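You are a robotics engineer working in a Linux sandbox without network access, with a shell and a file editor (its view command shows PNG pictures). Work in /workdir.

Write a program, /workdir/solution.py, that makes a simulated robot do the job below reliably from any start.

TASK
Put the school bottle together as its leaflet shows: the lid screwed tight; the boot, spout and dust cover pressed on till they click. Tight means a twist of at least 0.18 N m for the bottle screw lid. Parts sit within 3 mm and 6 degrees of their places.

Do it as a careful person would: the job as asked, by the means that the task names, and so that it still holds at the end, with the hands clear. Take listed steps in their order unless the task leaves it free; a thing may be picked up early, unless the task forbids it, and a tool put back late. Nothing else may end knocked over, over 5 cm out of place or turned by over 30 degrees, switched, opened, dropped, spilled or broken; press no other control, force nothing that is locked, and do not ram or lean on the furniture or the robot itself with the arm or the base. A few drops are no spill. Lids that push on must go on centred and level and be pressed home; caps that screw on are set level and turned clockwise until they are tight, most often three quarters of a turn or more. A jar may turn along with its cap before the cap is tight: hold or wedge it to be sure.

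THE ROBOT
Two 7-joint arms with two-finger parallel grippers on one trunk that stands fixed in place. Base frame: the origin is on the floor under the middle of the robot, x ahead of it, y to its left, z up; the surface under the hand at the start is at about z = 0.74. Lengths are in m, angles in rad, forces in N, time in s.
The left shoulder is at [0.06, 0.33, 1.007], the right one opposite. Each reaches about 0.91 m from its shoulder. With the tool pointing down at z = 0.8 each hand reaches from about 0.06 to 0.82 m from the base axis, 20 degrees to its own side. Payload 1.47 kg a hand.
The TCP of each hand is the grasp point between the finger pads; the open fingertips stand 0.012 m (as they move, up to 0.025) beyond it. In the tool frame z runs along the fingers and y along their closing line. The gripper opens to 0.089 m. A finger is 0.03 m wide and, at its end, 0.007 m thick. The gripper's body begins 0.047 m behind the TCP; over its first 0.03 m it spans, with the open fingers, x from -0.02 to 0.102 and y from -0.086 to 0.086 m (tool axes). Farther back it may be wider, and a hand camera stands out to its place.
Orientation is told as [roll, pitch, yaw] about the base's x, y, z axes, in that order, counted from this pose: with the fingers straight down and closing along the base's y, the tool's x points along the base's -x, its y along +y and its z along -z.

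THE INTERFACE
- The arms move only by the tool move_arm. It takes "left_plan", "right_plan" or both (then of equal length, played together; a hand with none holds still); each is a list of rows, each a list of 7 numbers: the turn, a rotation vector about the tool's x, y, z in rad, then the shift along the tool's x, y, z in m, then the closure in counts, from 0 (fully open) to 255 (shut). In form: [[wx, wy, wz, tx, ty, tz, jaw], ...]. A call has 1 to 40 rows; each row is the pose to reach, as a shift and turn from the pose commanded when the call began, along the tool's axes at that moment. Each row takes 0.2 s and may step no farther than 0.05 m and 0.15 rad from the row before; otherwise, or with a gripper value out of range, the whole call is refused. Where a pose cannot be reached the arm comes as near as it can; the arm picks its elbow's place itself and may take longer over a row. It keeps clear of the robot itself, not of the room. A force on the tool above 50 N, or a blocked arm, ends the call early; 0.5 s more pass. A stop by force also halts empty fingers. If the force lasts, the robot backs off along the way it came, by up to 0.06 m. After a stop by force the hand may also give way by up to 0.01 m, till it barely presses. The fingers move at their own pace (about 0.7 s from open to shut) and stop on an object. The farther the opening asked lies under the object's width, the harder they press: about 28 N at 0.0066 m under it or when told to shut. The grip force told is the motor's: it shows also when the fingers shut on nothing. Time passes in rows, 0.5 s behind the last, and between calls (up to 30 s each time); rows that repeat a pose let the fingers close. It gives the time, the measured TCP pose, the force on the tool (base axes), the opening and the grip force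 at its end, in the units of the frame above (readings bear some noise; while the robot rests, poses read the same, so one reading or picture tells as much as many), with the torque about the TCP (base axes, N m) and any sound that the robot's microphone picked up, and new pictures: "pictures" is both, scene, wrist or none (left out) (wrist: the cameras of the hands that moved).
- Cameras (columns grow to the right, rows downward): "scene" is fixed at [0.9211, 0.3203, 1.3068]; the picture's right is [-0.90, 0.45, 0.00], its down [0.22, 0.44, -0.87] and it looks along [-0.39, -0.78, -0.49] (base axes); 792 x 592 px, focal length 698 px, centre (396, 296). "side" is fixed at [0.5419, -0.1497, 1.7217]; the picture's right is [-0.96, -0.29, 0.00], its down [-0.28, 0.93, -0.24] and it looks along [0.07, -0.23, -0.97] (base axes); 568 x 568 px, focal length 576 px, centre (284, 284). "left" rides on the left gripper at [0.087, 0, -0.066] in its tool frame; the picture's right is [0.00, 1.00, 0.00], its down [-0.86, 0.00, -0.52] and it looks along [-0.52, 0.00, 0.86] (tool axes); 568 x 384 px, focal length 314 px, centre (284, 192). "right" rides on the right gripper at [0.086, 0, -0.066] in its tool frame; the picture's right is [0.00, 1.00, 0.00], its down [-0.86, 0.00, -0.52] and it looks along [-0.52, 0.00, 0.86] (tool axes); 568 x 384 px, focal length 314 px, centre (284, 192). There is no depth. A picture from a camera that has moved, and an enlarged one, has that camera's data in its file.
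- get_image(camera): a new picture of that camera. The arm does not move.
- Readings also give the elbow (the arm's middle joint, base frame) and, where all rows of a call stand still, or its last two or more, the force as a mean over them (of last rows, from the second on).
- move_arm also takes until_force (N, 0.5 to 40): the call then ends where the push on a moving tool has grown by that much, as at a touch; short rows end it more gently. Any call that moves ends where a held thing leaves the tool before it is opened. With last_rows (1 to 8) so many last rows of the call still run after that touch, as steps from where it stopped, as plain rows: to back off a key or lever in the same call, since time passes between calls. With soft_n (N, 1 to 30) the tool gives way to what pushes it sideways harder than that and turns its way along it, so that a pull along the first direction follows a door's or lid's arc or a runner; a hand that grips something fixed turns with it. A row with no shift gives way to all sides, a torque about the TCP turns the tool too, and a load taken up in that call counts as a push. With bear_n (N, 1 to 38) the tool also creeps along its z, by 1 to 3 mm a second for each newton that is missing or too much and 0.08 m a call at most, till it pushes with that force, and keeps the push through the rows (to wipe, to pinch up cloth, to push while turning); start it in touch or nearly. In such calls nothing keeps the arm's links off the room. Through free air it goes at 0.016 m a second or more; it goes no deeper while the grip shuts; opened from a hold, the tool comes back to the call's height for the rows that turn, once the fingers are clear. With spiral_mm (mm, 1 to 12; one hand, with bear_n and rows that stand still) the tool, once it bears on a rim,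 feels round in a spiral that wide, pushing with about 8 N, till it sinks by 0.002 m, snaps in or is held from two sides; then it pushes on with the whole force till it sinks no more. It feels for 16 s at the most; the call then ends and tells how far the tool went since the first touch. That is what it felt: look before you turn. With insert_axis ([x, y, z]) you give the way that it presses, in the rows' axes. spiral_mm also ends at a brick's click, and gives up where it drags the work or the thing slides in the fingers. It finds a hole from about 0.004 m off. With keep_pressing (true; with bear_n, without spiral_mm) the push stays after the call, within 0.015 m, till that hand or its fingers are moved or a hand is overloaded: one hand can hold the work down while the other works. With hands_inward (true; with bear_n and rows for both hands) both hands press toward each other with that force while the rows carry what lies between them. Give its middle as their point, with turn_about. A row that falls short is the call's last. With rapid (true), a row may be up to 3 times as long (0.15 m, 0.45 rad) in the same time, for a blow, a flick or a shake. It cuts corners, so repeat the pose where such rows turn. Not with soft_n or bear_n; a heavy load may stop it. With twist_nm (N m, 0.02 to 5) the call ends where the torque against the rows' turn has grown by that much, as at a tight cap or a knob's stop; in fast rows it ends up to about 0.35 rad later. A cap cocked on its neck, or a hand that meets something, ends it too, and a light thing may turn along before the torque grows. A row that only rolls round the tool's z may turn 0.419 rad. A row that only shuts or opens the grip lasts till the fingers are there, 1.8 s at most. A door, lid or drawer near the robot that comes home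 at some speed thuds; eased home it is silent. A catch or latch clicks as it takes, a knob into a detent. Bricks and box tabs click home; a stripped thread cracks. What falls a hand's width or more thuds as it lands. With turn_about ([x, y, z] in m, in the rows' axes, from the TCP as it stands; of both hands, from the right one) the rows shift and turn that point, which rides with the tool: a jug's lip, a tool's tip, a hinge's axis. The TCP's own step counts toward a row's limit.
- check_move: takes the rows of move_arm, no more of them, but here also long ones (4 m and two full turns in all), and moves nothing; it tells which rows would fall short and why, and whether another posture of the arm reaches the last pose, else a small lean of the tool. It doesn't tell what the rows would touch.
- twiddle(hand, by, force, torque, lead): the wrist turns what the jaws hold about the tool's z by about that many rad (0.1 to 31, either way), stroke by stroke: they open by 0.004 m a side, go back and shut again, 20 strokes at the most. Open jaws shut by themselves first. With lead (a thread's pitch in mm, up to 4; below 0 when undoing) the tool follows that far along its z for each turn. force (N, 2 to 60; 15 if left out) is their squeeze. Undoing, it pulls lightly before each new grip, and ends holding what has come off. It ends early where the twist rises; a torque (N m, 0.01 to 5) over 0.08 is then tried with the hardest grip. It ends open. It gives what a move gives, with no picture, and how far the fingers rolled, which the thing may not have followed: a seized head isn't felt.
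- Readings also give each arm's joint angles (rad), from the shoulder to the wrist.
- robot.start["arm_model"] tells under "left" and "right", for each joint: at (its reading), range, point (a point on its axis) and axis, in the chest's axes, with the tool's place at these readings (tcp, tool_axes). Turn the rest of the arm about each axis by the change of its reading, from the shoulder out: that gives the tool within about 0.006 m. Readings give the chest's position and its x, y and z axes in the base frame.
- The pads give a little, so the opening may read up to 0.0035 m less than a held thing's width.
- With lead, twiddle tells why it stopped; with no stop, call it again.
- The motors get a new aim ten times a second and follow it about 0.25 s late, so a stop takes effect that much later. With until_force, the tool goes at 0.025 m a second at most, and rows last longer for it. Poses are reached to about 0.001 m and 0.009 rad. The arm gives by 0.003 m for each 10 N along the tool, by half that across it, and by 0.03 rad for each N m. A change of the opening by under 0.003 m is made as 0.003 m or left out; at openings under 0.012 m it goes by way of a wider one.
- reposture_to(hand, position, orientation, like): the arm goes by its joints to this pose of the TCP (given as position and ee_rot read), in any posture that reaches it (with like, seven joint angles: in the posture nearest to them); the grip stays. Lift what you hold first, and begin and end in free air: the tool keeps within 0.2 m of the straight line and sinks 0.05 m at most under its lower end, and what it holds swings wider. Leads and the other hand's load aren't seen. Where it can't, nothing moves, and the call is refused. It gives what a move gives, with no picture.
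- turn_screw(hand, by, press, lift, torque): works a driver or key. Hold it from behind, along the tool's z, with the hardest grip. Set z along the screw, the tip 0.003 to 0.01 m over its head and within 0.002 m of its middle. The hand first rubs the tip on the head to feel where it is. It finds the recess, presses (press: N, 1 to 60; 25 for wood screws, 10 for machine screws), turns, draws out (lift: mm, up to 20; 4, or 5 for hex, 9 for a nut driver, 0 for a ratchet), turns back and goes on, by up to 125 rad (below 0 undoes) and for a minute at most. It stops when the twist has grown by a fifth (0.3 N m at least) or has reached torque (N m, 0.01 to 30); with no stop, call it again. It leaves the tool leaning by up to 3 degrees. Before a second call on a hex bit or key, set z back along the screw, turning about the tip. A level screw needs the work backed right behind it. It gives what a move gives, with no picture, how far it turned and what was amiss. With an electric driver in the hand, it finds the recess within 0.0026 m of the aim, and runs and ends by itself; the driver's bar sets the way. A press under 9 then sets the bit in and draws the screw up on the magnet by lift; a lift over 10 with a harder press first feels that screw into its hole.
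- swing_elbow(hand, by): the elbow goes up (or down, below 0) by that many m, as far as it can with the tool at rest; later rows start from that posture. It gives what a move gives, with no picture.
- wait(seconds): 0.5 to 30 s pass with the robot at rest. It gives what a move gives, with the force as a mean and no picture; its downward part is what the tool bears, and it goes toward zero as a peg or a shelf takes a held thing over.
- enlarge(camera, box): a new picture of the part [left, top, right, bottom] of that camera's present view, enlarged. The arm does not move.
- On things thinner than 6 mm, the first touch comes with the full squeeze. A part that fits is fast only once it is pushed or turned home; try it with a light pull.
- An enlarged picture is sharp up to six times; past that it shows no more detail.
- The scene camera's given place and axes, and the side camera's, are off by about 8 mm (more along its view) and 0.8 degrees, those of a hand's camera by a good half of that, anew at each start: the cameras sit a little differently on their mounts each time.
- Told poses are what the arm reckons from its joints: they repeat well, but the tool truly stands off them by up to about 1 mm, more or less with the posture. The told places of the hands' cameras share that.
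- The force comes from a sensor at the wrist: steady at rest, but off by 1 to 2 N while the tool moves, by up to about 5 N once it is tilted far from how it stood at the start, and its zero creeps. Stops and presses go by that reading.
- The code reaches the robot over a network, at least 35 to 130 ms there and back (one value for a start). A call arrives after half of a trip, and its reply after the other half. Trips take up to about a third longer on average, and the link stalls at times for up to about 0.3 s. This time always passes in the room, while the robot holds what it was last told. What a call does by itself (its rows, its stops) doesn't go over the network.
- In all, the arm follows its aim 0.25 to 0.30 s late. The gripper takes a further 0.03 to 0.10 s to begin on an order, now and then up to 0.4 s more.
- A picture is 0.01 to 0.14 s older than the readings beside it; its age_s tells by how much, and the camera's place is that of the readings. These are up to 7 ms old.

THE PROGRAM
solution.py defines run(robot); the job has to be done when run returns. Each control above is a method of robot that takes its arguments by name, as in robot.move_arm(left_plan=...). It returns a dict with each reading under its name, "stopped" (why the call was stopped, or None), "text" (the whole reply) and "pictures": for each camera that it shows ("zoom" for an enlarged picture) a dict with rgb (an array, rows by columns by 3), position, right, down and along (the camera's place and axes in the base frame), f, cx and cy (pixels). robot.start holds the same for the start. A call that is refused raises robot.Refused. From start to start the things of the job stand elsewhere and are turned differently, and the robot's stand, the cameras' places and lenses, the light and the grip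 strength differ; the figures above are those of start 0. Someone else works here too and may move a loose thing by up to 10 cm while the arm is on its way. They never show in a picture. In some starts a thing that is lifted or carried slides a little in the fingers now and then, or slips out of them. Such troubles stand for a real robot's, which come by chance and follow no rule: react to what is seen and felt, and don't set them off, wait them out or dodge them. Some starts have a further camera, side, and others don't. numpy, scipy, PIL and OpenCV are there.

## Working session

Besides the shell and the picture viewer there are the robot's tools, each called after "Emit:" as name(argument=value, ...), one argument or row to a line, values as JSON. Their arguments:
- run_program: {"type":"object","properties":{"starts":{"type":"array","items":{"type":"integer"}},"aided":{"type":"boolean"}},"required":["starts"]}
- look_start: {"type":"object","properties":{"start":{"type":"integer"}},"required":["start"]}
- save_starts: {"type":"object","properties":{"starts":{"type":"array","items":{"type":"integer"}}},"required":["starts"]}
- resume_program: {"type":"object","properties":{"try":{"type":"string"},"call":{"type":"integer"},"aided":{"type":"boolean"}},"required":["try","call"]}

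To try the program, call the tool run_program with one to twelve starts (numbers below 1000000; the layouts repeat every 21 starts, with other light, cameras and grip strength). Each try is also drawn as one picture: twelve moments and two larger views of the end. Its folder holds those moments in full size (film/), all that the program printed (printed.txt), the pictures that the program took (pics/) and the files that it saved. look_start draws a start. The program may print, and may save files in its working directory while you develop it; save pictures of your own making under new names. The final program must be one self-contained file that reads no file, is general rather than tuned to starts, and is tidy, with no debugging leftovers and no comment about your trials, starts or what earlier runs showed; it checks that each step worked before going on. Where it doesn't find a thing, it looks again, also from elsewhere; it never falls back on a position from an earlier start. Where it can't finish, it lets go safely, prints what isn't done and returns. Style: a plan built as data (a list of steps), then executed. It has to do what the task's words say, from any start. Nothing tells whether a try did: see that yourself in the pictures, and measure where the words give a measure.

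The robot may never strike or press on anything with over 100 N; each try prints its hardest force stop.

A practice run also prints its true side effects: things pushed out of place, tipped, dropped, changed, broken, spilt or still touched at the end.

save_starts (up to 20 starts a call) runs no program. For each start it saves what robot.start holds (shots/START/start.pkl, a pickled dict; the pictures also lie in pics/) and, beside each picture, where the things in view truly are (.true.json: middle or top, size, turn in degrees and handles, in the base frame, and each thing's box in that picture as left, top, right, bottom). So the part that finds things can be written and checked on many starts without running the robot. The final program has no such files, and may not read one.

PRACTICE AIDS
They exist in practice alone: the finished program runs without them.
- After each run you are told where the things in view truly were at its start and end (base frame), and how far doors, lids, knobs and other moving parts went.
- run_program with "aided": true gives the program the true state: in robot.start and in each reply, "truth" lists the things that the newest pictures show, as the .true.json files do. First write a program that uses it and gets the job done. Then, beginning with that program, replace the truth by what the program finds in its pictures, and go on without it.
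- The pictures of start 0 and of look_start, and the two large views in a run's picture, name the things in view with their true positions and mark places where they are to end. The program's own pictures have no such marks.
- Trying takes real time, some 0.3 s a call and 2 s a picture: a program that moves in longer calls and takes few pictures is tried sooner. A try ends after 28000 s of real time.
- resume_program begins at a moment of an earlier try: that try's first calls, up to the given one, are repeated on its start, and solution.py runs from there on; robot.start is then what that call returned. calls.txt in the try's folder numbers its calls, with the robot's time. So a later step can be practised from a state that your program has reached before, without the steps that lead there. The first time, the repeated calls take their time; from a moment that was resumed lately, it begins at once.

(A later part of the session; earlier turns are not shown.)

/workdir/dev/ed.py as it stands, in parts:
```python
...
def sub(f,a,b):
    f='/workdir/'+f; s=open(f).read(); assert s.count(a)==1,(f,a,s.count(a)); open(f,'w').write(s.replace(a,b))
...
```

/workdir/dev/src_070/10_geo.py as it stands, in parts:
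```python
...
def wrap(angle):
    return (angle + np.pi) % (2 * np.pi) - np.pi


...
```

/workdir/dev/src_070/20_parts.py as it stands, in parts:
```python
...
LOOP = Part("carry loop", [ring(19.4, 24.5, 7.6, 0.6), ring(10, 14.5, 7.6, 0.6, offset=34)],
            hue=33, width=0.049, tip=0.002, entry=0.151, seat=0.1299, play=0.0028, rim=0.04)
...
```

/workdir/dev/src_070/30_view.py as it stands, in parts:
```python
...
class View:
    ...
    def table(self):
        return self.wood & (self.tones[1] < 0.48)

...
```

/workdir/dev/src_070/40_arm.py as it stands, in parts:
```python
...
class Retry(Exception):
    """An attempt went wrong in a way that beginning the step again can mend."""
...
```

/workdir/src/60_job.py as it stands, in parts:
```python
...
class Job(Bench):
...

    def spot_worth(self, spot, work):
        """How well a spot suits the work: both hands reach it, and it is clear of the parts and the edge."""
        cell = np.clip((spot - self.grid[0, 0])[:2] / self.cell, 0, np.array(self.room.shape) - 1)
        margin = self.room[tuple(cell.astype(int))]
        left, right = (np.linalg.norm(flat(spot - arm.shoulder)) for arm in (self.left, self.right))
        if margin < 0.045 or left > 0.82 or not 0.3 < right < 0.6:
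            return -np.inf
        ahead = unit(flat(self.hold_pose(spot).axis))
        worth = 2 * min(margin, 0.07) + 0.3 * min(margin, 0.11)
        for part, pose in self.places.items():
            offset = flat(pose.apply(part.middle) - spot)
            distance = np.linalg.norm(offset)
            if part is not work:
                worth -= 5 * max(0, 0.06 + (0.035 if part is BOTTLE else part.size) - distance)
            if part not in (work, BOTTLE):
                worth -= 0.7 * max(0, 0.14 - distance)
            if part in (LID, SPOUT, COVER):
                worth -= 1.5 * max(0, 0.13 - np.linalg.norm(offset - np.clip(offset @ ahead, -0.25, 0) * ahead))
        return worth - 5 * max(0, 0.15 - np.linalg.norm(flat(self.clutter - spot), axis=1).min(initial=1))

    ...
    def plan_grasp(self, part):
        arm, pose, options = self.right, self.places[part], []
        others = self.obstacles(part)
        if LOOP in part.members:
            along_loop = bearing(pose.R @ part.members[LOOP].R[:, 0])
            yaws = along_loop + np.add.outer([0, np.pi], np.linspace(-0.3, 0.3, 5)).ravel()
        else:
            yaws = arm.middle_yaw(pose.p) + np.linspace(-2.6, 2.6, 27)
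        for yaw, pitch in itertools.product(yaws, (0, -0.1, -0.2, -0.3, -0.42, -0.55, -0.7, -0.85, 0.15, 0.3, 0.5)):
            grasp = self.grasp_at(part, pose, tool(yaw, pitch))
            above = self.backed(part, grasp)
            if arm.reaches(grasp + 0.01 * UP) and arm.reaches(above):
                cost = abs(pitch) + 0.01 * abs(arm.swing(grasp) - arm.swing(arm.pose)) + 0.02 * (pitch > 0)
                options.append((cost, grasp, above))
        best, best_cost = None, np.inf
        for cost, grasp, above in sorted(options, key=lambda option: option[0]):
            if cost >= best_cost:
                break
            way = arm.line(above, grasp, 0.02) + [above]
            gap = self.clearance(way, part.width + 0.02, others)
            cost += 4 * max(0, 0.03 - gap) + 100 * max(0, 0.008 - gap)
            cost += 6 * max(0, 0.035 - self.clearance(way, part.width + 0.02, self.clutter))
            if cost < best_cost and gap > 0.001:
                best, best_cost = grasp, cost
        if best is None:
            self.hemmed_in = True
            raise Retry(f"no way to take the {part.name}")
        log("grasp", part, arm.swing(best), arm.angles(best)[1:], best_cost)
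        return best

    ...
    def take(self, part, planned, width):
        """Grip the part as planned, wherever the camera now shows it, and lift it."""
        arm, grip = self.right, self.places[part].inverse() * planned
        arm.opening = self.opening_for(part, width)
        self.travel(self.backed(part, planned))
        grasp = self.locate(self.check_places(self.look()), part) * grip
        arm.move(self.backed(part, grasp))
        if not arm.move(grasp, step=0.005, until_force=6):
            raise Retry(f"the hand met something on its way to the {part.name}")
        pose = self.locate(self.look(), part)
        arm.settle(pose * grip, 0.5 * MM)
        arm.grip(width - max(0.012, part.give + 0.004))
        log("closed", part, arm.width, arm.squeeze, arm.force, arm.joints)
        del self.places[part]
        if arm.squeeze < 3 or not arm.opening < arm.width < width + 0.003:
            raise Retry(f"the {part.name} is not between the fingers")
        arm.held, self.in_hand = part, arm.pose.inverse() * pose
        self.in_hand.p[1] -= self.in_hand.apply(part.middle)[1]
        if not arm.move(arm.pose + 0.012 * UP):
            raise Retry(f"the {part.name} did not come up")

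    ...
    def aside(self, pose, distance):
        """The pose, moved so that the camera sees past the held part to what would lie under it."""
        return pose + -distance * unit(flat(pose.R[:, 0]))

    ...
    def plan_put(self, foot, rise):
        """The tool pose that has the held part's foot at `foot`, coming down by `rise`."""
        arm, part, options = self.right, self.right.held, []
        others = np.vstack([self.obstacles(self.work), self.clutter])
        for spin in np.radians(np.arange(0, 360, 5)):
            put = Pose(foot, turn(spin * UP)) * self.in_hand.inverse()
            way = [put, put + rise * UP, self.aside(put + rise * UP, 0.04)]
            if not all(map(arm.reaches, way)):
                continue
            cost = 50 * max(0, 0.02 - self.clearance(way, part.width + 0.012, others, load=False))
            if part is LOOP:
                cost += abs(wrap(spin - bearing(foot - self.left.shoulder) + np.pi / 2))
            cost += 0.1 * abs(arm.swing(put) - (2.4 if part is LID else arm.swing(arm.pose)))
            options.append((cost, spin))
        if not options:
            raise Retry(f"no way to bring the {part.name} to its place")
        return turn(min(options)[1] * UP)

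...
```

```bash
cd /workdir; cat src/00_head.py src/40_arm.py src/50_bench.py
```

```text
"""Puts the school bottle together as its leaflet shows.

The right hand does the work, guided by its own camera: each part has a model, which is found by its colour and
then fitted to the edges in a close picture. The left hand holds the bottle while the lid is screwed on.
PLAN, at the end, lists the steps. A step that finds something amiss raises Retry; the hands are then emptied,
the table is looked over anew and the step is begun again.
"""
# ---------------------------------------------------------------- the arms

DOWN = np.diag([-1.0, 1.0, -1.0])
WIDEST = 0.0889     # opening of the gripper
STRETCH = 0.628     # farthest that the wrist is asked to go from the shoulder
SWING = 2.7         # farthest that the last joint is asked to turn from its middle


class Retry(Exception):
    """An attempt went wrong in a way that beginning the step again can mend."""


def tool(yaw, pitch=0.0):
    """Fingers down, or leaning by `pitch` toward the heading `yaw`; the camera is on the other side."""
    return turn(yaw * UP) @ turn([0, -pitch, 0]) @ DOWN


def fingertip(opening):
    """How far the linkage holds the fingertips beyond the TCP."""
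    return np.sqrt(0.055 ** 2 - (0.0355 - (WIDEST - opening) / 2) ** 2) - 0.030


def fingers(opening):
    half, tip = opening / 2, fingertip(opening)
    return [Box((-0.016, 0.016), (side * half, side * (half + thick)), z) for side in (-1, 1)
            for thick, z in ((0.008, (tip - 0.012, tip)), (0.016, (-0.06, tip - 0.012)))]


def hand(opening):
    knuckle = 0.055 + 0.35 * opening
    return fingers(opening) + [Box((-0.02, 0.02), (-knuckle, knuckle), (-0.09, -0.035)),
                               Box((-0.034, 0.034), (-0.052, 0.052), (-0.16, -0.06)),
                               Box((-0.057, -0.03), (-0.019, 0.019), (-0.12, -0.08)),
                               Box((0.07, 0.11), (-0.017, 0.017), (-0.1, -0.058)),
                               Box((0.03, 0.08), (-0.015, 0.015), (-0.125, -0.085)),
                               Box((-0.052, 0.052), (-0.052, 0.052), (-0.29, -0.16))]


@lru_cache
def hand_corners(opening):
    corners = [box.surface(1) for box in hand(opening)]
    return np.vstack(corners[:4]), np.vstack(corners[4:])


def headroom(pose, opening, level=0.0):
    """How far the hand can sink till it is too near the table. There is none if it leans too much."""
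    tips, body = (pose.apply(corners)[:, 2].min() - level for corners in hand_corners(opening))
    return min(tips - MM, body - 0.008) if pose.lean >= np.pi - 1.21 else -1


class Arm:
    def __init__(self, robot, side, sounds):
        self.robot, self.side, self.sounds = robot, side, sounds
        self.opening, self.held = WIDEST, None
        self.shoulder = np.add(robot.start["chest position"], robot.start["arm_model"][side]["point"][1])
        self.read(robot.start)
        self.aim = self.pose
        self.rest = Pose(self.shoulder + [0.33, -0.05, 0.08], tool(0))

    def read(self, reply):
        def reading(name):
            return np.array(reply[f"{self.side}_{name}"], float)

        self.pose = Pose(reading("position"), Rotation.from_euler("xyz", reading("ee_rot")).as_matrix() @ DOWN)
        self.width, self.squeeze = float(reading("gripper_width")), float(reading("gripper_force"))
        self.force, self.moment, self.joints = reading("wrist_force"), reading("moment"), reading("joint angles")
        self.stopped = reply.get("stopped")
        self.lost_touch = "left the tool" in str(self.stopped)
        self.sounds += re.findall("snap|pop", str(reply.get("heard")))

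    def middle_yaw(self, point):
        return bearing(point - self.shoulder) + np.pi

    def angles(self, pose):
        """The yaw, unwrapped as the last joint turns, and the lean as a turn in the yawed frame."""
        lean, middle = turn_between(-UP, pose.axis), self.middle_yaw(pose.p)
        yaw = middle + wrap(bearing(-(lean.T @ pose.R)[:, 0]) - middle)
        return np.r_[yaw, turn(-yaw * UP) @ turn_vector(lean)]

    def swing(self, pose):
        return self.angles(pose)[0] - self.middle_yaw(pose.p)

    def wrist(self, pose):
        flange = pose.p - 0.247 * pose.axis
        return flange + 0.076 * turn_between(-UP, pose.axis) @ unit(flat(self.shoulder - flange))

    def stretch(self, pose):
        return np.linalg.norm(self.wrist(pose) - self.shoulder)

    def reaches(self, pose):
        return 0.22 < self.stretch(pose) < STRETCH and abs(self.swing(pose)) < SWING

    def drawn_in(self, pose):
        """The pose, brought toward the shoulder as far as the arm needs."""
        for _ in range(100):
            if self.stretch(pose) < STRETCH:
                break
            pose = pose + 0.005 * unit(flat(self.shoulder - pose.p))
        return pose

    def line(self, start, end, step=0.03):
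        a, b = self.angles(start), self.angles(end)
        count = int(np.ceil(max(np.linalg.norm(end.p - start.p) / step, np.linalg.norm(b - a) / 0.12, 1)))
        return [Pose(p, turn(angles[0] * UP) @ turn(angles[1:]) @ DOWN)
                for p, angles in zip(np.linspace(start.p, end.p, count + 1), np.linspace(a, b, count + 1))][1:]

    def play(self, poses, loaded=False, **options):
        """One call of move_arm through the poses. Under load they are aims, which the tool stands off."""
        origin, jaw = self.aim if loaded else self.pose, np.clip(255 * (1 - self.opening / WIDEST), 0, 255)
        rows = [np.r_[turn_vector(origin.R.T @ pose.R), origin.local(pose.p), jaw].tolist() for pose in poses]
        self.read(self.robot.move_arm(**{self.side + "_plan": rows}, **options))
        self.aim = self.pose if self.stopped else poses[-1]

    def follow(self, poses, **options):
        """Go through the poses; False if the move was stopped on the way."""
        while poses:
            count = next((k for k, pose in enumerate(poses)
                          if k == 36 or np.linalg.norm(turn_vector(self.pose.R.T @ pose.R)) > 1.9), len(poses))
            now, poses = poses[:count], poses[count:]
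            self.play(now, **options)
            lost_touch = self.lost_touch
            if lost_touch:
                self.play([self.pose] * 3)
            if self.held and self.squeeze < 3:
                raise Retry(f"the {self.held.name} has slipped out of the fingers")
            if lost_touch:
                passed = np.argmin([np.linalg.norm(self.pose.p - pose.p) + 0.2 * np.abs(self.pose.R - pose.R).max()
                                    for pose in now])
                poses = now[passed:] + poses
            elif self.stopped:
                return False
            elif np.linalg.norm(self.pose.p - now[-1].p) > 0.008:
                raise Retry(f"the {self.side} arm fell short")
        return True

    def move(self, target, step=0.03, **options):
        return self.follow(self.line(self.pose, target, step), **options)

    def settle(self, target, within=0.3 * MM):
        for _ in range(3):
            if np.linalg.norm(self.pose.p - target.p) < within:
                break
            self.play(self.line(self.pose, target, 0.01) + [target])

    def push(self, line, depth):
        """Aim deeper by `depth`, and undo what the load has bent the tool off the upright line through `line`."""
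        aim = Pose(self.aim.p + flat(line.p - self.pose.p) - depth * UP,
                   turn(0.7 * turn_vector(line.R @ self.pose.R.T)) @ self.aim.R)
        self.play(self.line(self.aim, aim, 1.2 * MM) + [aim], loaded=True)

    def relax(self):
        """Take the load off where the tool stands."""
        self.play(self.line(self.aim, self.pose, 4 * MM) + [self.pose], loaded=True)

    def untwist(self):
        """If the arm has wound itself up, rise to the height of its rest and go there in its first posture."""
        for _ in range(3):
            if np.abs(self.joints[[2, 4]]).max() < 1.2 and self.joints[5] > 0:
                return
            for _ in range(2):
                self.play(self.line(self.pose, self.pose + max(0, self.rest.p[2] - self.pose.p[2]) * UP))
            try:
                self.read(self.robot.reposture_to(hand=self.side, position=self.rest.p.tolist(), orientation=[0, 0, 0],
                                                  like=list(self.robot.start[self.side + "_joint angles"])))
                self.aim = self.pose
            except self.robot.Refused:
                self.play(self.line(self.pose, self.rest)[:14])
            log("untwisted", self.joints)

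    def grip(self, opening):
        self.opening = np.clip(opening, 0, WIDEST)
        self.play([self.pose])


# ---------------------------------------------------------------- the bench

AHEAD = (0.56, 0, 0)    # from the right shoulder to the middle of the table area that is surveyed


class Bench:
    """Knows where things are, and moves the right hand among them."""

    def __init__(self, robot):
        self.robot, self.sounds = robot, []
        self.right, self.left = Arm(robot, "right", self.sounds), Arm(robot, "left", self.sounds)
        self.camera, self.scene_camera = Camera(), Camera()
        self.first_view = View(robot.start["pictures"]["right"], self.camera)
        self.hand_from_camera = self.first_view.told.inverse() * self.right.pose
        self.level = 0.74
        self.places = {}
        self.upright = set()
        self.work = None
        self.in_hand = None
        self.clutter = np.zeros((0, 3))

    # ---- seeing

    def bodies(self, *but):
        """What may hide a part: the other parts, and the left hand."""
        bodies = [(part.solids, pose) for part, pose in self.places.items() if part not in but]
        if self.right.held and self.right.held not in but:
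            bodies.append((self.right.held.solids, self.right.pose * self.in_hand))
        return bodies + [(hand(self.left.width), self.left.pose)]

    def place(self, part):
        if part not in self.places:
            raise Retry(f"the {part.name} has not been found")
        return self.places[part]

    def view(self, reply, name):
        view = View(reply["pictures"][name], self.camera)
        view.hand = view.told * self.hand_from_camera
        view.screens.append((fingers(self.right.width), view.hand))
        return view

    def look(self):
        self.right.play([self.right.pose] * 2)
        return self.view(self.robot.get_image(camera="right"), "right")

    def zoom(self, view, part, pose):
        corners = view.project(pose.apply(part.cloud))
        low, high = np.clip([corners.min(0), corners.max(0)], 0, view.size)
        size = view.size * np.clip(((high - low + 0.012 * view.scale(pose.p)) / view.size).max(), 1 / 5, 1)
        corner = np.clip((low + high - size) / 2, 0, view.size - size)
        return self.view(self.robot.enlarge(camera="right", box=[int(v) for v in (*corner, *(corner + size))]), "zoom")

    def measure(self, view, part, pose, screens):
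        """Fit a part that rests near a pose: the pose, the support of its edges, and the close view."""
        def best(view, starts, reach):
            fits = ((*fit([view], part, start, ON_TABLE, reach=reach, screens=screens), view) for start in starts)
            return max(fits, key=lambda item: item[1])

        rough = best(view, [pose, slide_to_match(view, part, pose, 0.012, screens)[0]], 3 * MM)[0]
        found = best(self.zoom(view, part, rough), [rough], 1.2 * MM)
        if found[1] > 0.45:
            return found
        around = [pose + [x, y, 0] for x, y in itertools.product(np.arange(-8, 9, 4) * MM, repeat=2)]
        return max(found, best(self.zoom(view, part, pose), around, 2 * MM), key=lambda item: item[1])

    def locate(self, view, part):
        """Measure a part that should be in the view, near its known place."""
        screens = self.bodies(part)
        pose, support, _ = self.measure(view, part, self.place(part), screens)
        share = coverage(view, part, pose, screens)
        log("locate", part, pose, share, support)
        share = 0.4 if share is None else share
        if share < 0.25 or support + share / 4 < 0.45:
            del self.places[part]
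            raise Retry(f"the {part.name} is not where it was")
        self.places[part] = pose
        return pose

    def check_places(self, view):
        """Make sure that the loose parts in the view are still where they were."""
        for part in self.loose():
            if part in self.places:
                share = coverage(view, part, self.places[part], self.bodies(part), least=0.7)
                log("  seen", part, share) if share is not None and share < 0.4 else None
                if share is not None and share < 0.1:
                    raise Retry(f"the {part.name} is not where it was")
        return view

    def look_from(self, point, swing, height):
        """Look at a point of the table from `height` or more, with the last joint turned by `swing`."""
        yaw = self.right.middle_yaw(point) + swing
        self.right.opening = WIDEST
        back = UP - 0.37 * heading(yaw)
        self.travel(self.cleared(Pose(flat(point) + self.level * UP + height * back, tool(yaw)), back))
        return self.look()

    def survey_views(self, offset=AHEAD, swings=(-2.6, -1.3, 0.0, 1.4)):
        return [self.look_from(self.right.shoulder + offset, swing, 0.32) for swing in swings]

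    def scene_view(self):
        """The view of the fixed camera, which stands in for the survey if the hand's camera is dazzled."""
        self.travel(self.right.rest)
        return View(self.robot.get_image(camera="scene")["pictures"]["scene"], self.scene_camera)

    def align(self, view, poses):
        """Shift a view's camera so that it shows the parts where they are known to stand."""
        gaps = [pose.p - other.p for part, pose in poses.items()
                for other, _ in candidates([view], part, self.level, [0.0])[:1]]
        gaps = [gap for gap in gaps if np.linalg.norm(gap) < 0.05]
        if gaps:
            view.camera.mount[:3] += np.median(gaps, axis=0) @ view.told.R

    def examine(self, part, point):
        """Look closely from three sides at a part that may have fallen over, and find how it lies."""
        leans, screens, views, closes = np.radians([0, *part.leans]), self.bodies(part), [], []
        for swing in np.array([2.1, 0.0, -2.1]) * (1 if self.right.swing(self.right.pose) > 0 else -1):
            views.append(self.look_from(point, swing, 0.14))
            found = [pose for pose, _ in candidates(views[-1:], part, self.level, leans, screens)
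                     if np.linalg.norm(flat(pose.p - point)) < 0.15]
            if found:
                point = found[0].apply(part.middle)
                closes.append(self.zoom(views[-1], part, found[0]))
        pose, support = tell_lie(views, closes, part, flat(point) + self.level * UP, screens)
        log("search", part, pose, np.degrees(bearing(pose.axis)), support)
        if support < 0.45:
            raise Retry(f"the {part.name} is not where it was")
        self.places[part] = pose

    def loose(self):
        """The parts that are still to go on."""
        return [part for part in PARTS if not self.work or part not in self.work.members]

    def hidden(self, views, part, pose):
        return all(coverage(view, part, pose, self.bodies(), least=0.7) is None for view in views)

    def search(self, views):
        """Find afresh the work and the loose parts, however they lie, looking from elsewhere for any that is missing.

        A part that has moved no longer counts as upright, unless the hand's camera is too dazzled to examine it.
        """
        before, self.places = self.places, {}
        missing = [self.work] * bool(self.work) + self.loose()
        for elsewhere in (None, (0.6, 0.17, 0), (0.45, -0.17, 0)):
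            if elsewhere and missing:
                views += [self.scene_view()] if self.camera.dazzled else self.survey_views(elsewhere, (1.0, -1.2))
            for part in list(missing):
                self.places.pop(part, None)
                pose, score = find(views, part, self.level, [0.0], self.bodies())
                if score < 0.5 and part in before and self.hidden(views, part, before[part]):
                    self.places[part] = before[part]
                    continue
                if score < 0.4 or before and (part not in before or np.linalg.norm(pose.p - before[part].p) > 0.008):
                    self.upright.discard(part)
                if score < 0.7 and part not in self.upright and part is not self.work:
                    fallen = find(views, part, self.level, np.radians(part.leans), self.bodies())
                    pose, score = fallen if fallen[1] > score + 0.05 else (pose, score)
                log("search", part, pose, score)
                if score > 0.4:
                    self.places[part] = pose
                if score > 0.5:
                    missing.remove(part)
                    if self.camera.dazzled and pose.lean < 0.2:
                        self.upright.add(part)
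        self.map_table(views)

    def map_table(self, views):
        """Mark on a grid how far the bare table reaches round each point, and where unknown things stand on it."""
        self.cell = 0.005
        x, y = np.meshgrid(np.arange(0.1, 1.05, self.cell), np.arange(-0.9, 0.2, self.cell), indexing="ij")
        self.grid = np.stack([x, y, np.full_like(x, self.level)], -1)
        points = self.grid.reshape(-1, 3)
        seen, table, wood = np.zeros((3, len(points)))
        for view in views:
            sees, pixels = view.sees(points, self.bodies()), view.pixels(points)
            seen += sees
            table += sees & view.table[pixels]
            wood += sees & view.wood[pixels]
        known = np.zeros(len(points), bool)
        for part, pose in self.places.items():
            known |= np.linalg.norm(flat(points - pose.apply(part.middle)), axis=1) < part.size + 0.008

        def cleaned(mask, *operations):
            mask = mask.reshape(x.shape).astype(np.uint8)
            for operation in operations:
                mask = cv2.morphologyEx(mask, operation, np.ones((3, 3)))
            return mask

        bare = cleaned(known | (table > 0.4 * seen), cv2.MORPH_OPEN, cv2.MORPH_CLOSE)
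        self.room = cv2.distanceTransform(bare, cv2.DIST_L2, 5) * self.cell
        unknown = ~known & (seen >= min(2, len(views))) & (wood == 0)
        border = self.grid[cleaned(unknown, cv2.MORPH_CLOSE, cv2.MORPH_OPEN, cv2.MORPH_GRADIENT) > 0][::8]
        self.clutter = np.vstack([border + height * UP for height in np.arange(0.01, 0.17, 0.03)])

    # ---- keeping clear

    def obstacles(self, *but):
        clouds = [pose.apply(part.cloud[::2]) for part, pose in self.places.items() if part not in but]
        return np.vstack(clouds + [self.left.pose.apply(box.surface(0.012)) for box in hand(self.left.width)])

    def clearance(self, poses, opening, cloud, load=True):
        """The least gap between the cloud and the hand, with what it holds, at any of the poses."""
        gap, boxes = 0.05, hand(opening)
        for pose in poses:
            near = pose.local(cloud[np.linalg.norm(cloud - (pose.p - 0.07 * pose.axis), axis=1) < 0.28])
            if len(near):
                gap = min(gap, *(box.distance(near).min() for box in boxes))
                for solid in self.right.held.solids if self.right.held and load else ():
                    gap = min(gap, solid.bounds.distance(self.in_hand.local(near) - solid.centre).min())
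        return gap

    def cleared(self, pose, direction=UP):
        """The first pose along a direction that is in reach and keeps the hand clear of all things."""
        arm, cloud = self.right, np.vstack([self.obstacles(), self.clutter])
        for distance in np.arange(0, 0.25, 0.01):
            moved = arm.drawn_in(pose + distance * direction)
            if self.clearance([moved], max(arm.width, arm.opening), cloud) > 0.02:
                break
        return moved

    def travel(self, target):
        """Go up, across and down to a pose, as low as is safe."""
        arm, cloud = self.right, np.vstack([self.obstacles(), self.clutter])
        opening, best = max(arm.width, arm.opening), None
        wanted = min(0.025, *(self.clearance([end], opening, cloud) - 0.002 for end in (arm.pose, target)))
        for lift in np.arange(0, 0.33, 0.02):
            height = max(arm.pose.p[2], target.p[2]) + lift
            over = [arm.drawn_in(end + (height - end.p[2]) * UP) for end in (arm.pose, target)]
            legs = [arm.line(arm.pose, over[0]), list(map(arm.drawn_in, arm.line(*over))), arm.line(over[1], target)]
            spare = min(self.clearance(legs[1], opening, cloud) - (0.025 if lift else max(wanted, 0.012)),
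                        self.clearance(legs[0] + legs[2], opening, cloud) - min(wanted, 0.004))
            if best is None or spare > best[0]:
                best = spare, legs
            if spare >= 0:
                break
        for leg in best[1]:
            gap = arm.pose.inverse() * leg[-1]
            guard = {"until_force": 10} if leg[-1].p[2] < arm.pose.p[2] - 0.004 else {}
            if np.linalg.norm(gap.p) > 1.5 * MM or np.linalg.norm(turn_vector(gap.R)) > 0.015:
                if not arm.follow(leg, **guard):
                    raise Retry("the hand met something on its way")
```

```bash
cd /workdir/dev && python - <<'F'
from ed import *
sub(J,'''    def spot_worth(self, spot, work):
        """How well a spot suits the work: both hands reach it, and it is clear of the parts and the edge."""
        cell = np.clip((spot - self.grid[0, 0])[:2] / self.cell, 0, np.array(self.room.shape) - 1)
        margin = self.room[tuple(cell.astype(int))]
''','''    def room_at(self, point):
        cell = np.clip((point - self.grid[0, 0])[:2] / self.cell, 0, np.array(self.room.shape) - 1)
        return self.room[tuple(cell.astype(int))]

    def spot_worth(self, spot, work):
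        """How well a spot suits the work: both hands reach it, and it is clear of the parts and the edge."""
        margin = self.room_at(spot)
''')
sub(J,'''            raise Retry(f"the hand met something on its way to the {part.name}")
''','''            self.hemmed_in = True
            raise Retry(f"the hand met something on its way to the {part.name}")
''')
sub(J,'''            if part is LOOP:
                cost += abs(wrap(spin''','''            cost += 4 * max(0, 0.1 - self.room_at(self.aside(put, 0.04).p))
            if part is LOOP:
                cost += abs(wrap(spin''')
sub(J,'''"""The tool pose that has the held part's foot at `foot`, coming down by `rise`."""''','''"""How to turn the held part to set its foot at `foot` from `rise` above, keeping it well over the table."""''')
F
cd /workdir; dev/build.sh; cat src/10_geo.py src/20_parts.py
```

```text
 1815 92353 solution.py
import copy
import itertools
import re
from dataclasses import dataclass
from functools import cached_property, lru_cache, partial

import cv2
import numpy as np
from scipy.ndimage import map_coordinates
from scipy.spatial.transform import Rotation

MM = 0.001
UP = np.array([0.0, 0.0, 1.0])


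# ---------------------------------------------------------------- geometry

def unit(v):
    return v / np.maximum(np.linalg.norm(v, axis=-1, keepdims=True), 1e-12)


def turn(vector):
    return Rotation.from_rotvec(vector).as_matrix()


def turn_vector(matrix):
    return Rotation.from_matrix(matrix).as_rotvec()


def turn_between(a, b):
    """The shortest rotation that takes direction a to direction b."""
    axis = np.cross(a, b)
    return turn(unit(axis) * np.arctan2(np.linalg.norm(axis), a @ b))


def heading(angle):
    return np.array([np.cos(angle), np.sin(angle), 0.0])


def bearing(v):
    return np.arctan2(v[1], v[0])


def flat(v):
    return v * np.array([1.0, 1.0, 0.0])


def ramp(x, low, high):
    return np.clip((x - low) / (high - low), 0, 1)


def wrap(angle):
    return (angle + np.pi) % (2 * np.pi) - np.pi


class Pose:
    def __init__(self, p=(0, 0, 0), R=np.eye(3)):
        self.p, self.R = np.array(p, float), np.array(R, float)

    def __mul__(self, other):
        return Pose(self.p + self.R @ other.p, self.R @ other.R)

    def __add__(self, shift):
        return Pose(self.p + shift, self.R)

    def inverse(self):
        return Pose(-self.R.T @ self.p, self.R.T)

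    def apply(self, points):
        return np.asarray(points) @ self.R.T + self.p

    def local(self, points):
        return (np.asarray(points) - self.p) @ self.R

    def turned(self, rotation, centre):
        return Pose(centre + rotation @ (self.p - centre), rotation @ self.R)

    @property
    def axis(self):
        return self.R[:, 2]

    @property
    def lean(self):
        return np.arccos(np.clip(self.R[2, 2], -1, 1))


class Lathe:
    """A solid of revolution, from its (radius, height) outline in mm."""

    def __init__(self, outline, creases=(), offset=0.0):
        self.outline = np.array(outline, float) * MM
        self.creases = creases
        self.centre = np.array([offset * MM, 0.0, 0.0])
        radius, height = self.outline.max(0)
        self.bounds = Box((-radius - MM, radius + MM), (-radius - MM, radius + MM), (-MM, height + MM))

    def moved(self, pose):
        """The solid, carried along by an upright pose."""
        solid = copy.copy(self)
        solid.centre = pose.apply(self.centre)
        return solid

    def hit(self, eye, rays):
        """The multiple of each ray at which it first meets the solid."""
        o = eye - self.centre
        result = self.bounds.hit(o, rays)
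        near = np.isfinite(result)
        if not near.any():
            return result
        rays = rays[near]
        a, step = self.outline[:-1], np.diff(self.outline, axis=0)
        nr, nz = step[:, 1], -step[:, 0]
        dx, dy, dz = rays[:, :1], rays[:, 1:2], rays[:, 2:]
        e = nr * a[:, 0] + nz * (a[:, 1] - o[2])
        qa = nr ** 2 * (dx ** 2 + dy ** 2) - (nz * dz) ** 2
        qb = nr ** 2 * (o[0] * dx + o[1] * dy) + e * nz * dz
        qc = nr ** 2 * (o[0] ** 2 + o[1] ** 2) - e ** 2
        level = np.abs(nr) < 1e-9
        first = np.full(len(rays), np.inf)
        with np.errstate(all="ignore"):
            root = np.sqrt(qb * qb - qa * qc)
            for sign in (-1, 1):
                t = np.where(level, (a[:, 1] - o[2]) / dz, (-qb + sign * root) / qa)
                s = np.where(level, (a[:, 0] - np.hypot(o[0] + t * dx, o[1] + t * dy)) / nz,
                             (o[2] + t * dz - a[:, 1]) / nr)
                first = np.minimum(first, np.where((s >= 0) & (s <= 1) & (t > 0), t, np.inf).min(1))
        result[near] = first
        return result

    def lines(self, eye, spacing):
        """Points, tangents and crease flags of the lines that can show as edges."""
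        o = eye - self.centre
        found = []
        for k, ((r, z), (dr, dz)) in enumerate(zip(self.outline, np.diff(self.outline, axis=0))):
            if r > 0:
                angles = np.linspace(0, 2 * np.pi, max(12, int(2 * np.pi * r / spacing)), endpoint=False)
                c, s, one = np.cos(angles), np.sin(angles), np.ones_like(angles)
                found.append(np.c_[r * c, r * s, z * one, -s, c, 0 * one, one * (k in self.creases)])
            if abs(dz) > 1e-9:
                graze = (dz * r - dr * (z - o[2])) / (dz * max(np.hypot(o[0], o[1]), 1e-9))
                count = int(np.hypot(dr, dz) / spacing)
                for sign in (-1, 1) if abs(graze) < 1 and count else ():
                    out = heading(bearing(o) + sign * np.arccos(graze))
                    along = dr * out + dz * UP
                    points = r * out + z * UP + (np.arange(count)[:, None] + 0.5) / count * along
                    found.append(np.c_[points, np.tile(along, (count, 1)), np.zeros(count)])
        found = np.vstack(found)
        return found[:, :3] + self.centre, found[:, 3:6], found[:, 6] > 0

    def surface(self, spacing):
        points = []
        for a, b in zip(self.outline, self.outline[1:]):
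            for r, z in np.linspace(a, b, 1 + int(np.linalg.norm(b - a) / spacing), endpoint=False):
                angles = np.linspace(0, 2 * np.pi, max(1, int(2 * np.pi * r / spacing)), endpoint=False)
                points.append(np.c_[r * np.cos(angles), r * np.sin(angles), np.full(len(angles), z)])
        return np.vstack(points) + self.centre


class Squashed:
    """A solid that is narrowed by a ratio along one direction."""

    def __init__(self, solid, direction, ratio):
        self.solid = solid
        self.narrow, self.widen = (np.eye(3) + (k - 1) * np.outer(direction, direction) for k in (ratio, 1 / ratio))

    def hit(self, eye, rays):
        return self.solid.hit(eye @ self.widen, rays @ self.widen)

    def lines(self, eye, spacing):
        points, tangents, creases = self.solid.lines(eye @ self.widen, spacing)
        return points @ self.narrow, tangents @ self.narrow, creases


class Box:
    def __init__(self, x, y, z):
        self.low, self.high = np.sort(np.array([x, y, z], float), axis=1).T

    def hit(self, eye, rays):
        with np.errstate(all="ignore"):
            a, b = (self.low - eye) / rays, (self.high - eye) / rays
        enter, leave = np.minimum(a, b).max(1), np.maximum(a, b).min(1)
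        return np.where((enter < leave) & (enter > 0), enter, np.inf)

    def distance(self, points):
        gap = np.maximum(self.low - points, points - self.high)
        return np.linalg.norm(np.maximum(gap, 0), axis=-1) + np.minimum(gap.max(-1), 0)

    def surface(self, spacing):
        ticks = [np.linspace(a, b, 2 + int((b - a) / spacing)) for a, b in zip(self.low, self.high)]
        points = np.array(list(itertools.product(*ticks)))
        return points[self.distance(points) > -1e-9]


def first_hit(bodies, eye, rays):
    """The multiple of each ray at which it first meets one of the (solids, pose) bodies."""
    first = np.full(len(rays), np.inf)
    for solids, pose in bodies:
        for solid in solids:
            first = np.minimum(first, solid.hit(pose.local(eye), rays @ pose.R))
    return first


# ---------------------------------------------------------------- the parts

@dataclass(eq=False)
class Part:
    """A part of the bottle. Its frame has z along its axis and the origin in the middle of its foot."""
    name: str
    solids: list
    hue: float          # degrees; None for white
    width: float = 0.0  # where the fingers take it
    tip: float = 0.0    # height of the fingertips over its foot
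    leans: tuple = ()   # degrees at which it can rest when it has fallen over
    waist: float = 0.0  # the height at which the fingers take it when it has fallen over
    entry: float = 0.0  # height of its foot over the table where it could first touch the parts before it
    seat: float = 0.0   # the same once it is home
    play: float = 0.0   # how far it can shift sideways once it is home
    short: float = 0.0  # how far over its seat it rests till it is pressed or screwed
    rim: float = 0.0    # the opening at which the fingertips can push on it
    ledge: float = 0.0  # the height over its foot at which they do, if not at its top
    give: float = 0.0   # how far it squashes in the grip

    def __post_init__(self):
        self.members, self.firm = {self: Pose()}, self.solids
        self.cloud = np.vstack([solid.surface(4 * MM) for solid in self.solids])
        self.height = self.cloud[:, 2].max()
        self.middle = self.height / 2 * UP
        self.size = np.linalg.norm(self.cloud - self.middle, axis=1).max()

    def girth(self, height):
        return 2 * self.cloud[np.abs(self.cloud[:, 2] - height) < 3 * MM, 0].max()

    def spins(self, lean, count):
        """The turns about the upright at which the part looks different when it rests at a lean."""
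        return np.arange(count) * 2 * np.pi / count if len(self.solids) > 1 or 0.1 < lean < 3 else [0.0]

    def plus(self, part, pose):
        """This part with another one on it, as one body. Only its firm solids tell where it is."""
        added = [solid.moved(pose) for solid in part.solids]
        width, tip = (LID.width, LID.seat + LID.tip) if LID in self.members else (0.0498, 0.112)
        both = Part("assembled bottle", self.solids + added, BOTTLE.hue, width, tip)
        both.members, both.under = {**self.members, part: pose}, self
        both.firm = self.firm + ([] if part.play > MM else added)
        return both

    def gripped(self, across, opening):
        """The part as it looks between fingers that close along its direction `across`."""
        part = copy.copy(self)
        if self.give:
            part.solids = part.firm = [Squashed(solid, across, opening / self.width) for solid in self.solids]
        return part

    def resting(self, lean, spin, place):
        """The pose that touches the level of `place` with its middle over it."""
        R = turn(spin * UP) @ turn([0, lean, 0])
        return Pose(place - flat(R @ self.middle) - (self.cloud @ R[2]).min() * UP, R)


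def ring(inner, outer, height, bevel, offset=0.0):
    return Lathe([(inner + bevel, 0), (outer - bevel, 0), (outer, bevel), (outer, height - bevel),
                  (outer - bevel, height), (inner + bevel, height), (inner, height - bevel),
                  (inner, bevel), (inner + bevel, 0)], (3, 6), offset)


BOOT = Part("boot",
            [Lathe([(0, 0), (29.4, 0), (31, 1.9), (30.9, 29.5), (30.4, 29.9), (28.4, 29.9), (27.3, 29.3),
                    (27.3, 4), (0, 4)], creases=(5,))],
            hue=272, width=0.062, tip=0.005, leans=(90, 180), waist=0.015, give=0.014)
BOTTLE = Part("bottle",
              [Lathe([(0, 0), (25, 0), (27, 3.2), (27, 70.3), (25, 70.3), (24.9, 120.5), (20.8, 125.9),
                      (16.6, 125.9), (16.6, 135.2), (18.7, 136), (18.7, 146), (18, 147), (16.1, 147),
                      (16.1, 120), (0, 120)], creases=(12,))],
              hue=184, width=0.0374, tip=0.128, leans=(90,), waist=0.095,
              entry=0.030, seat=0.004, short=0.0012, rim=0.0374, ledge=0.1259)
BAND = Part("grip band", [ring(25.4, 29.3, 21.8, 0.8)],
            hue=56, width=0.0586, tip=0.012, leans=(90,), waist=0.011,
            entry=0.151, seat=0.0743, play=0.0005, rim=0.052)
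LOOP = Part("carry loop", [ring(19.4, 24.5, 7.6, 0.6), ring(10, 14.5, 7.6, 0.6, offset=34)],
            hue=33, width=0.049, tip=0.002, entry=0.151, seat=0.1299, play=0.0028, rim=0.04)
BASKET = Part("fruit basket",
              [Lathe([(0, 0), (12.7, 0), (14.46, 2.1), (14.46, 59.4), (18.4, 59.4), (18.4, 62.5), (11.4, 62.5),
                      (11.4, 2), (0, 2)], creases=(6,))],
              hue=132, width=0.0368, tip=0.0555, leans=(86, 180), waist=0.03,
              entry=0.151, seat=0.0916, play=0.0016, rim=0.02)
LID = Part("lid",
           [Lathe([(20, 0), (23.5, 0), (23.9, 0.5), (23.9, 15.8), (23, 16.6), (14.8, 16.6), (14.8, 21), (14, 21.9),
                   (7.9, 21.9), (7.9, 28.4), (7, 29.3), (4.9, 29.3), (4.9, 14), (20, 14), (20, 0)], creases=(0, 11))],
           hue=216, width=0.0478, tip=0.004, leans=(90, 142, 180), waist=0.01,
           entry=0.154, seat=0.140, short=0.006, rim=0.0405, ledge=0.0166)
SPOUT = Part("spout",
             [Lathe([(8.9, 0), (12, 0), (12, 10.6), (7.5, 14.2), (7.5, 21.6), (6.6, 23), (2.9, 23), (2.9, 8.5),
                     (8.9, 8.5), (8.9, 0)], creases=(0, 6))],
             hue=None, width=0.024, tip=0.003, leans=(90, 109, 180), waist=0.007,
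             entry=0.1693, seat=0.162, short=0.0016)
COVER = Part("dust cover",
             [Lathe([(0, 30), (16.1, 30), (16.1, 0), (18.7, 0), (18.7, 27), (17.2, 31.5), (10, 33.3), (0, 33.4)],
                    creases=(2, 3, 5))],
             hue=322, width=0.0374, tip=0.012, leans=(90, 180), waist=0.017,
             entry=0.185, seat=0.157, short=0.001, give=0.003)
PARTS = [BOOT, BOTTLE, BAND, LOOP, BASKET, LID, COVER, SPOUT]
```

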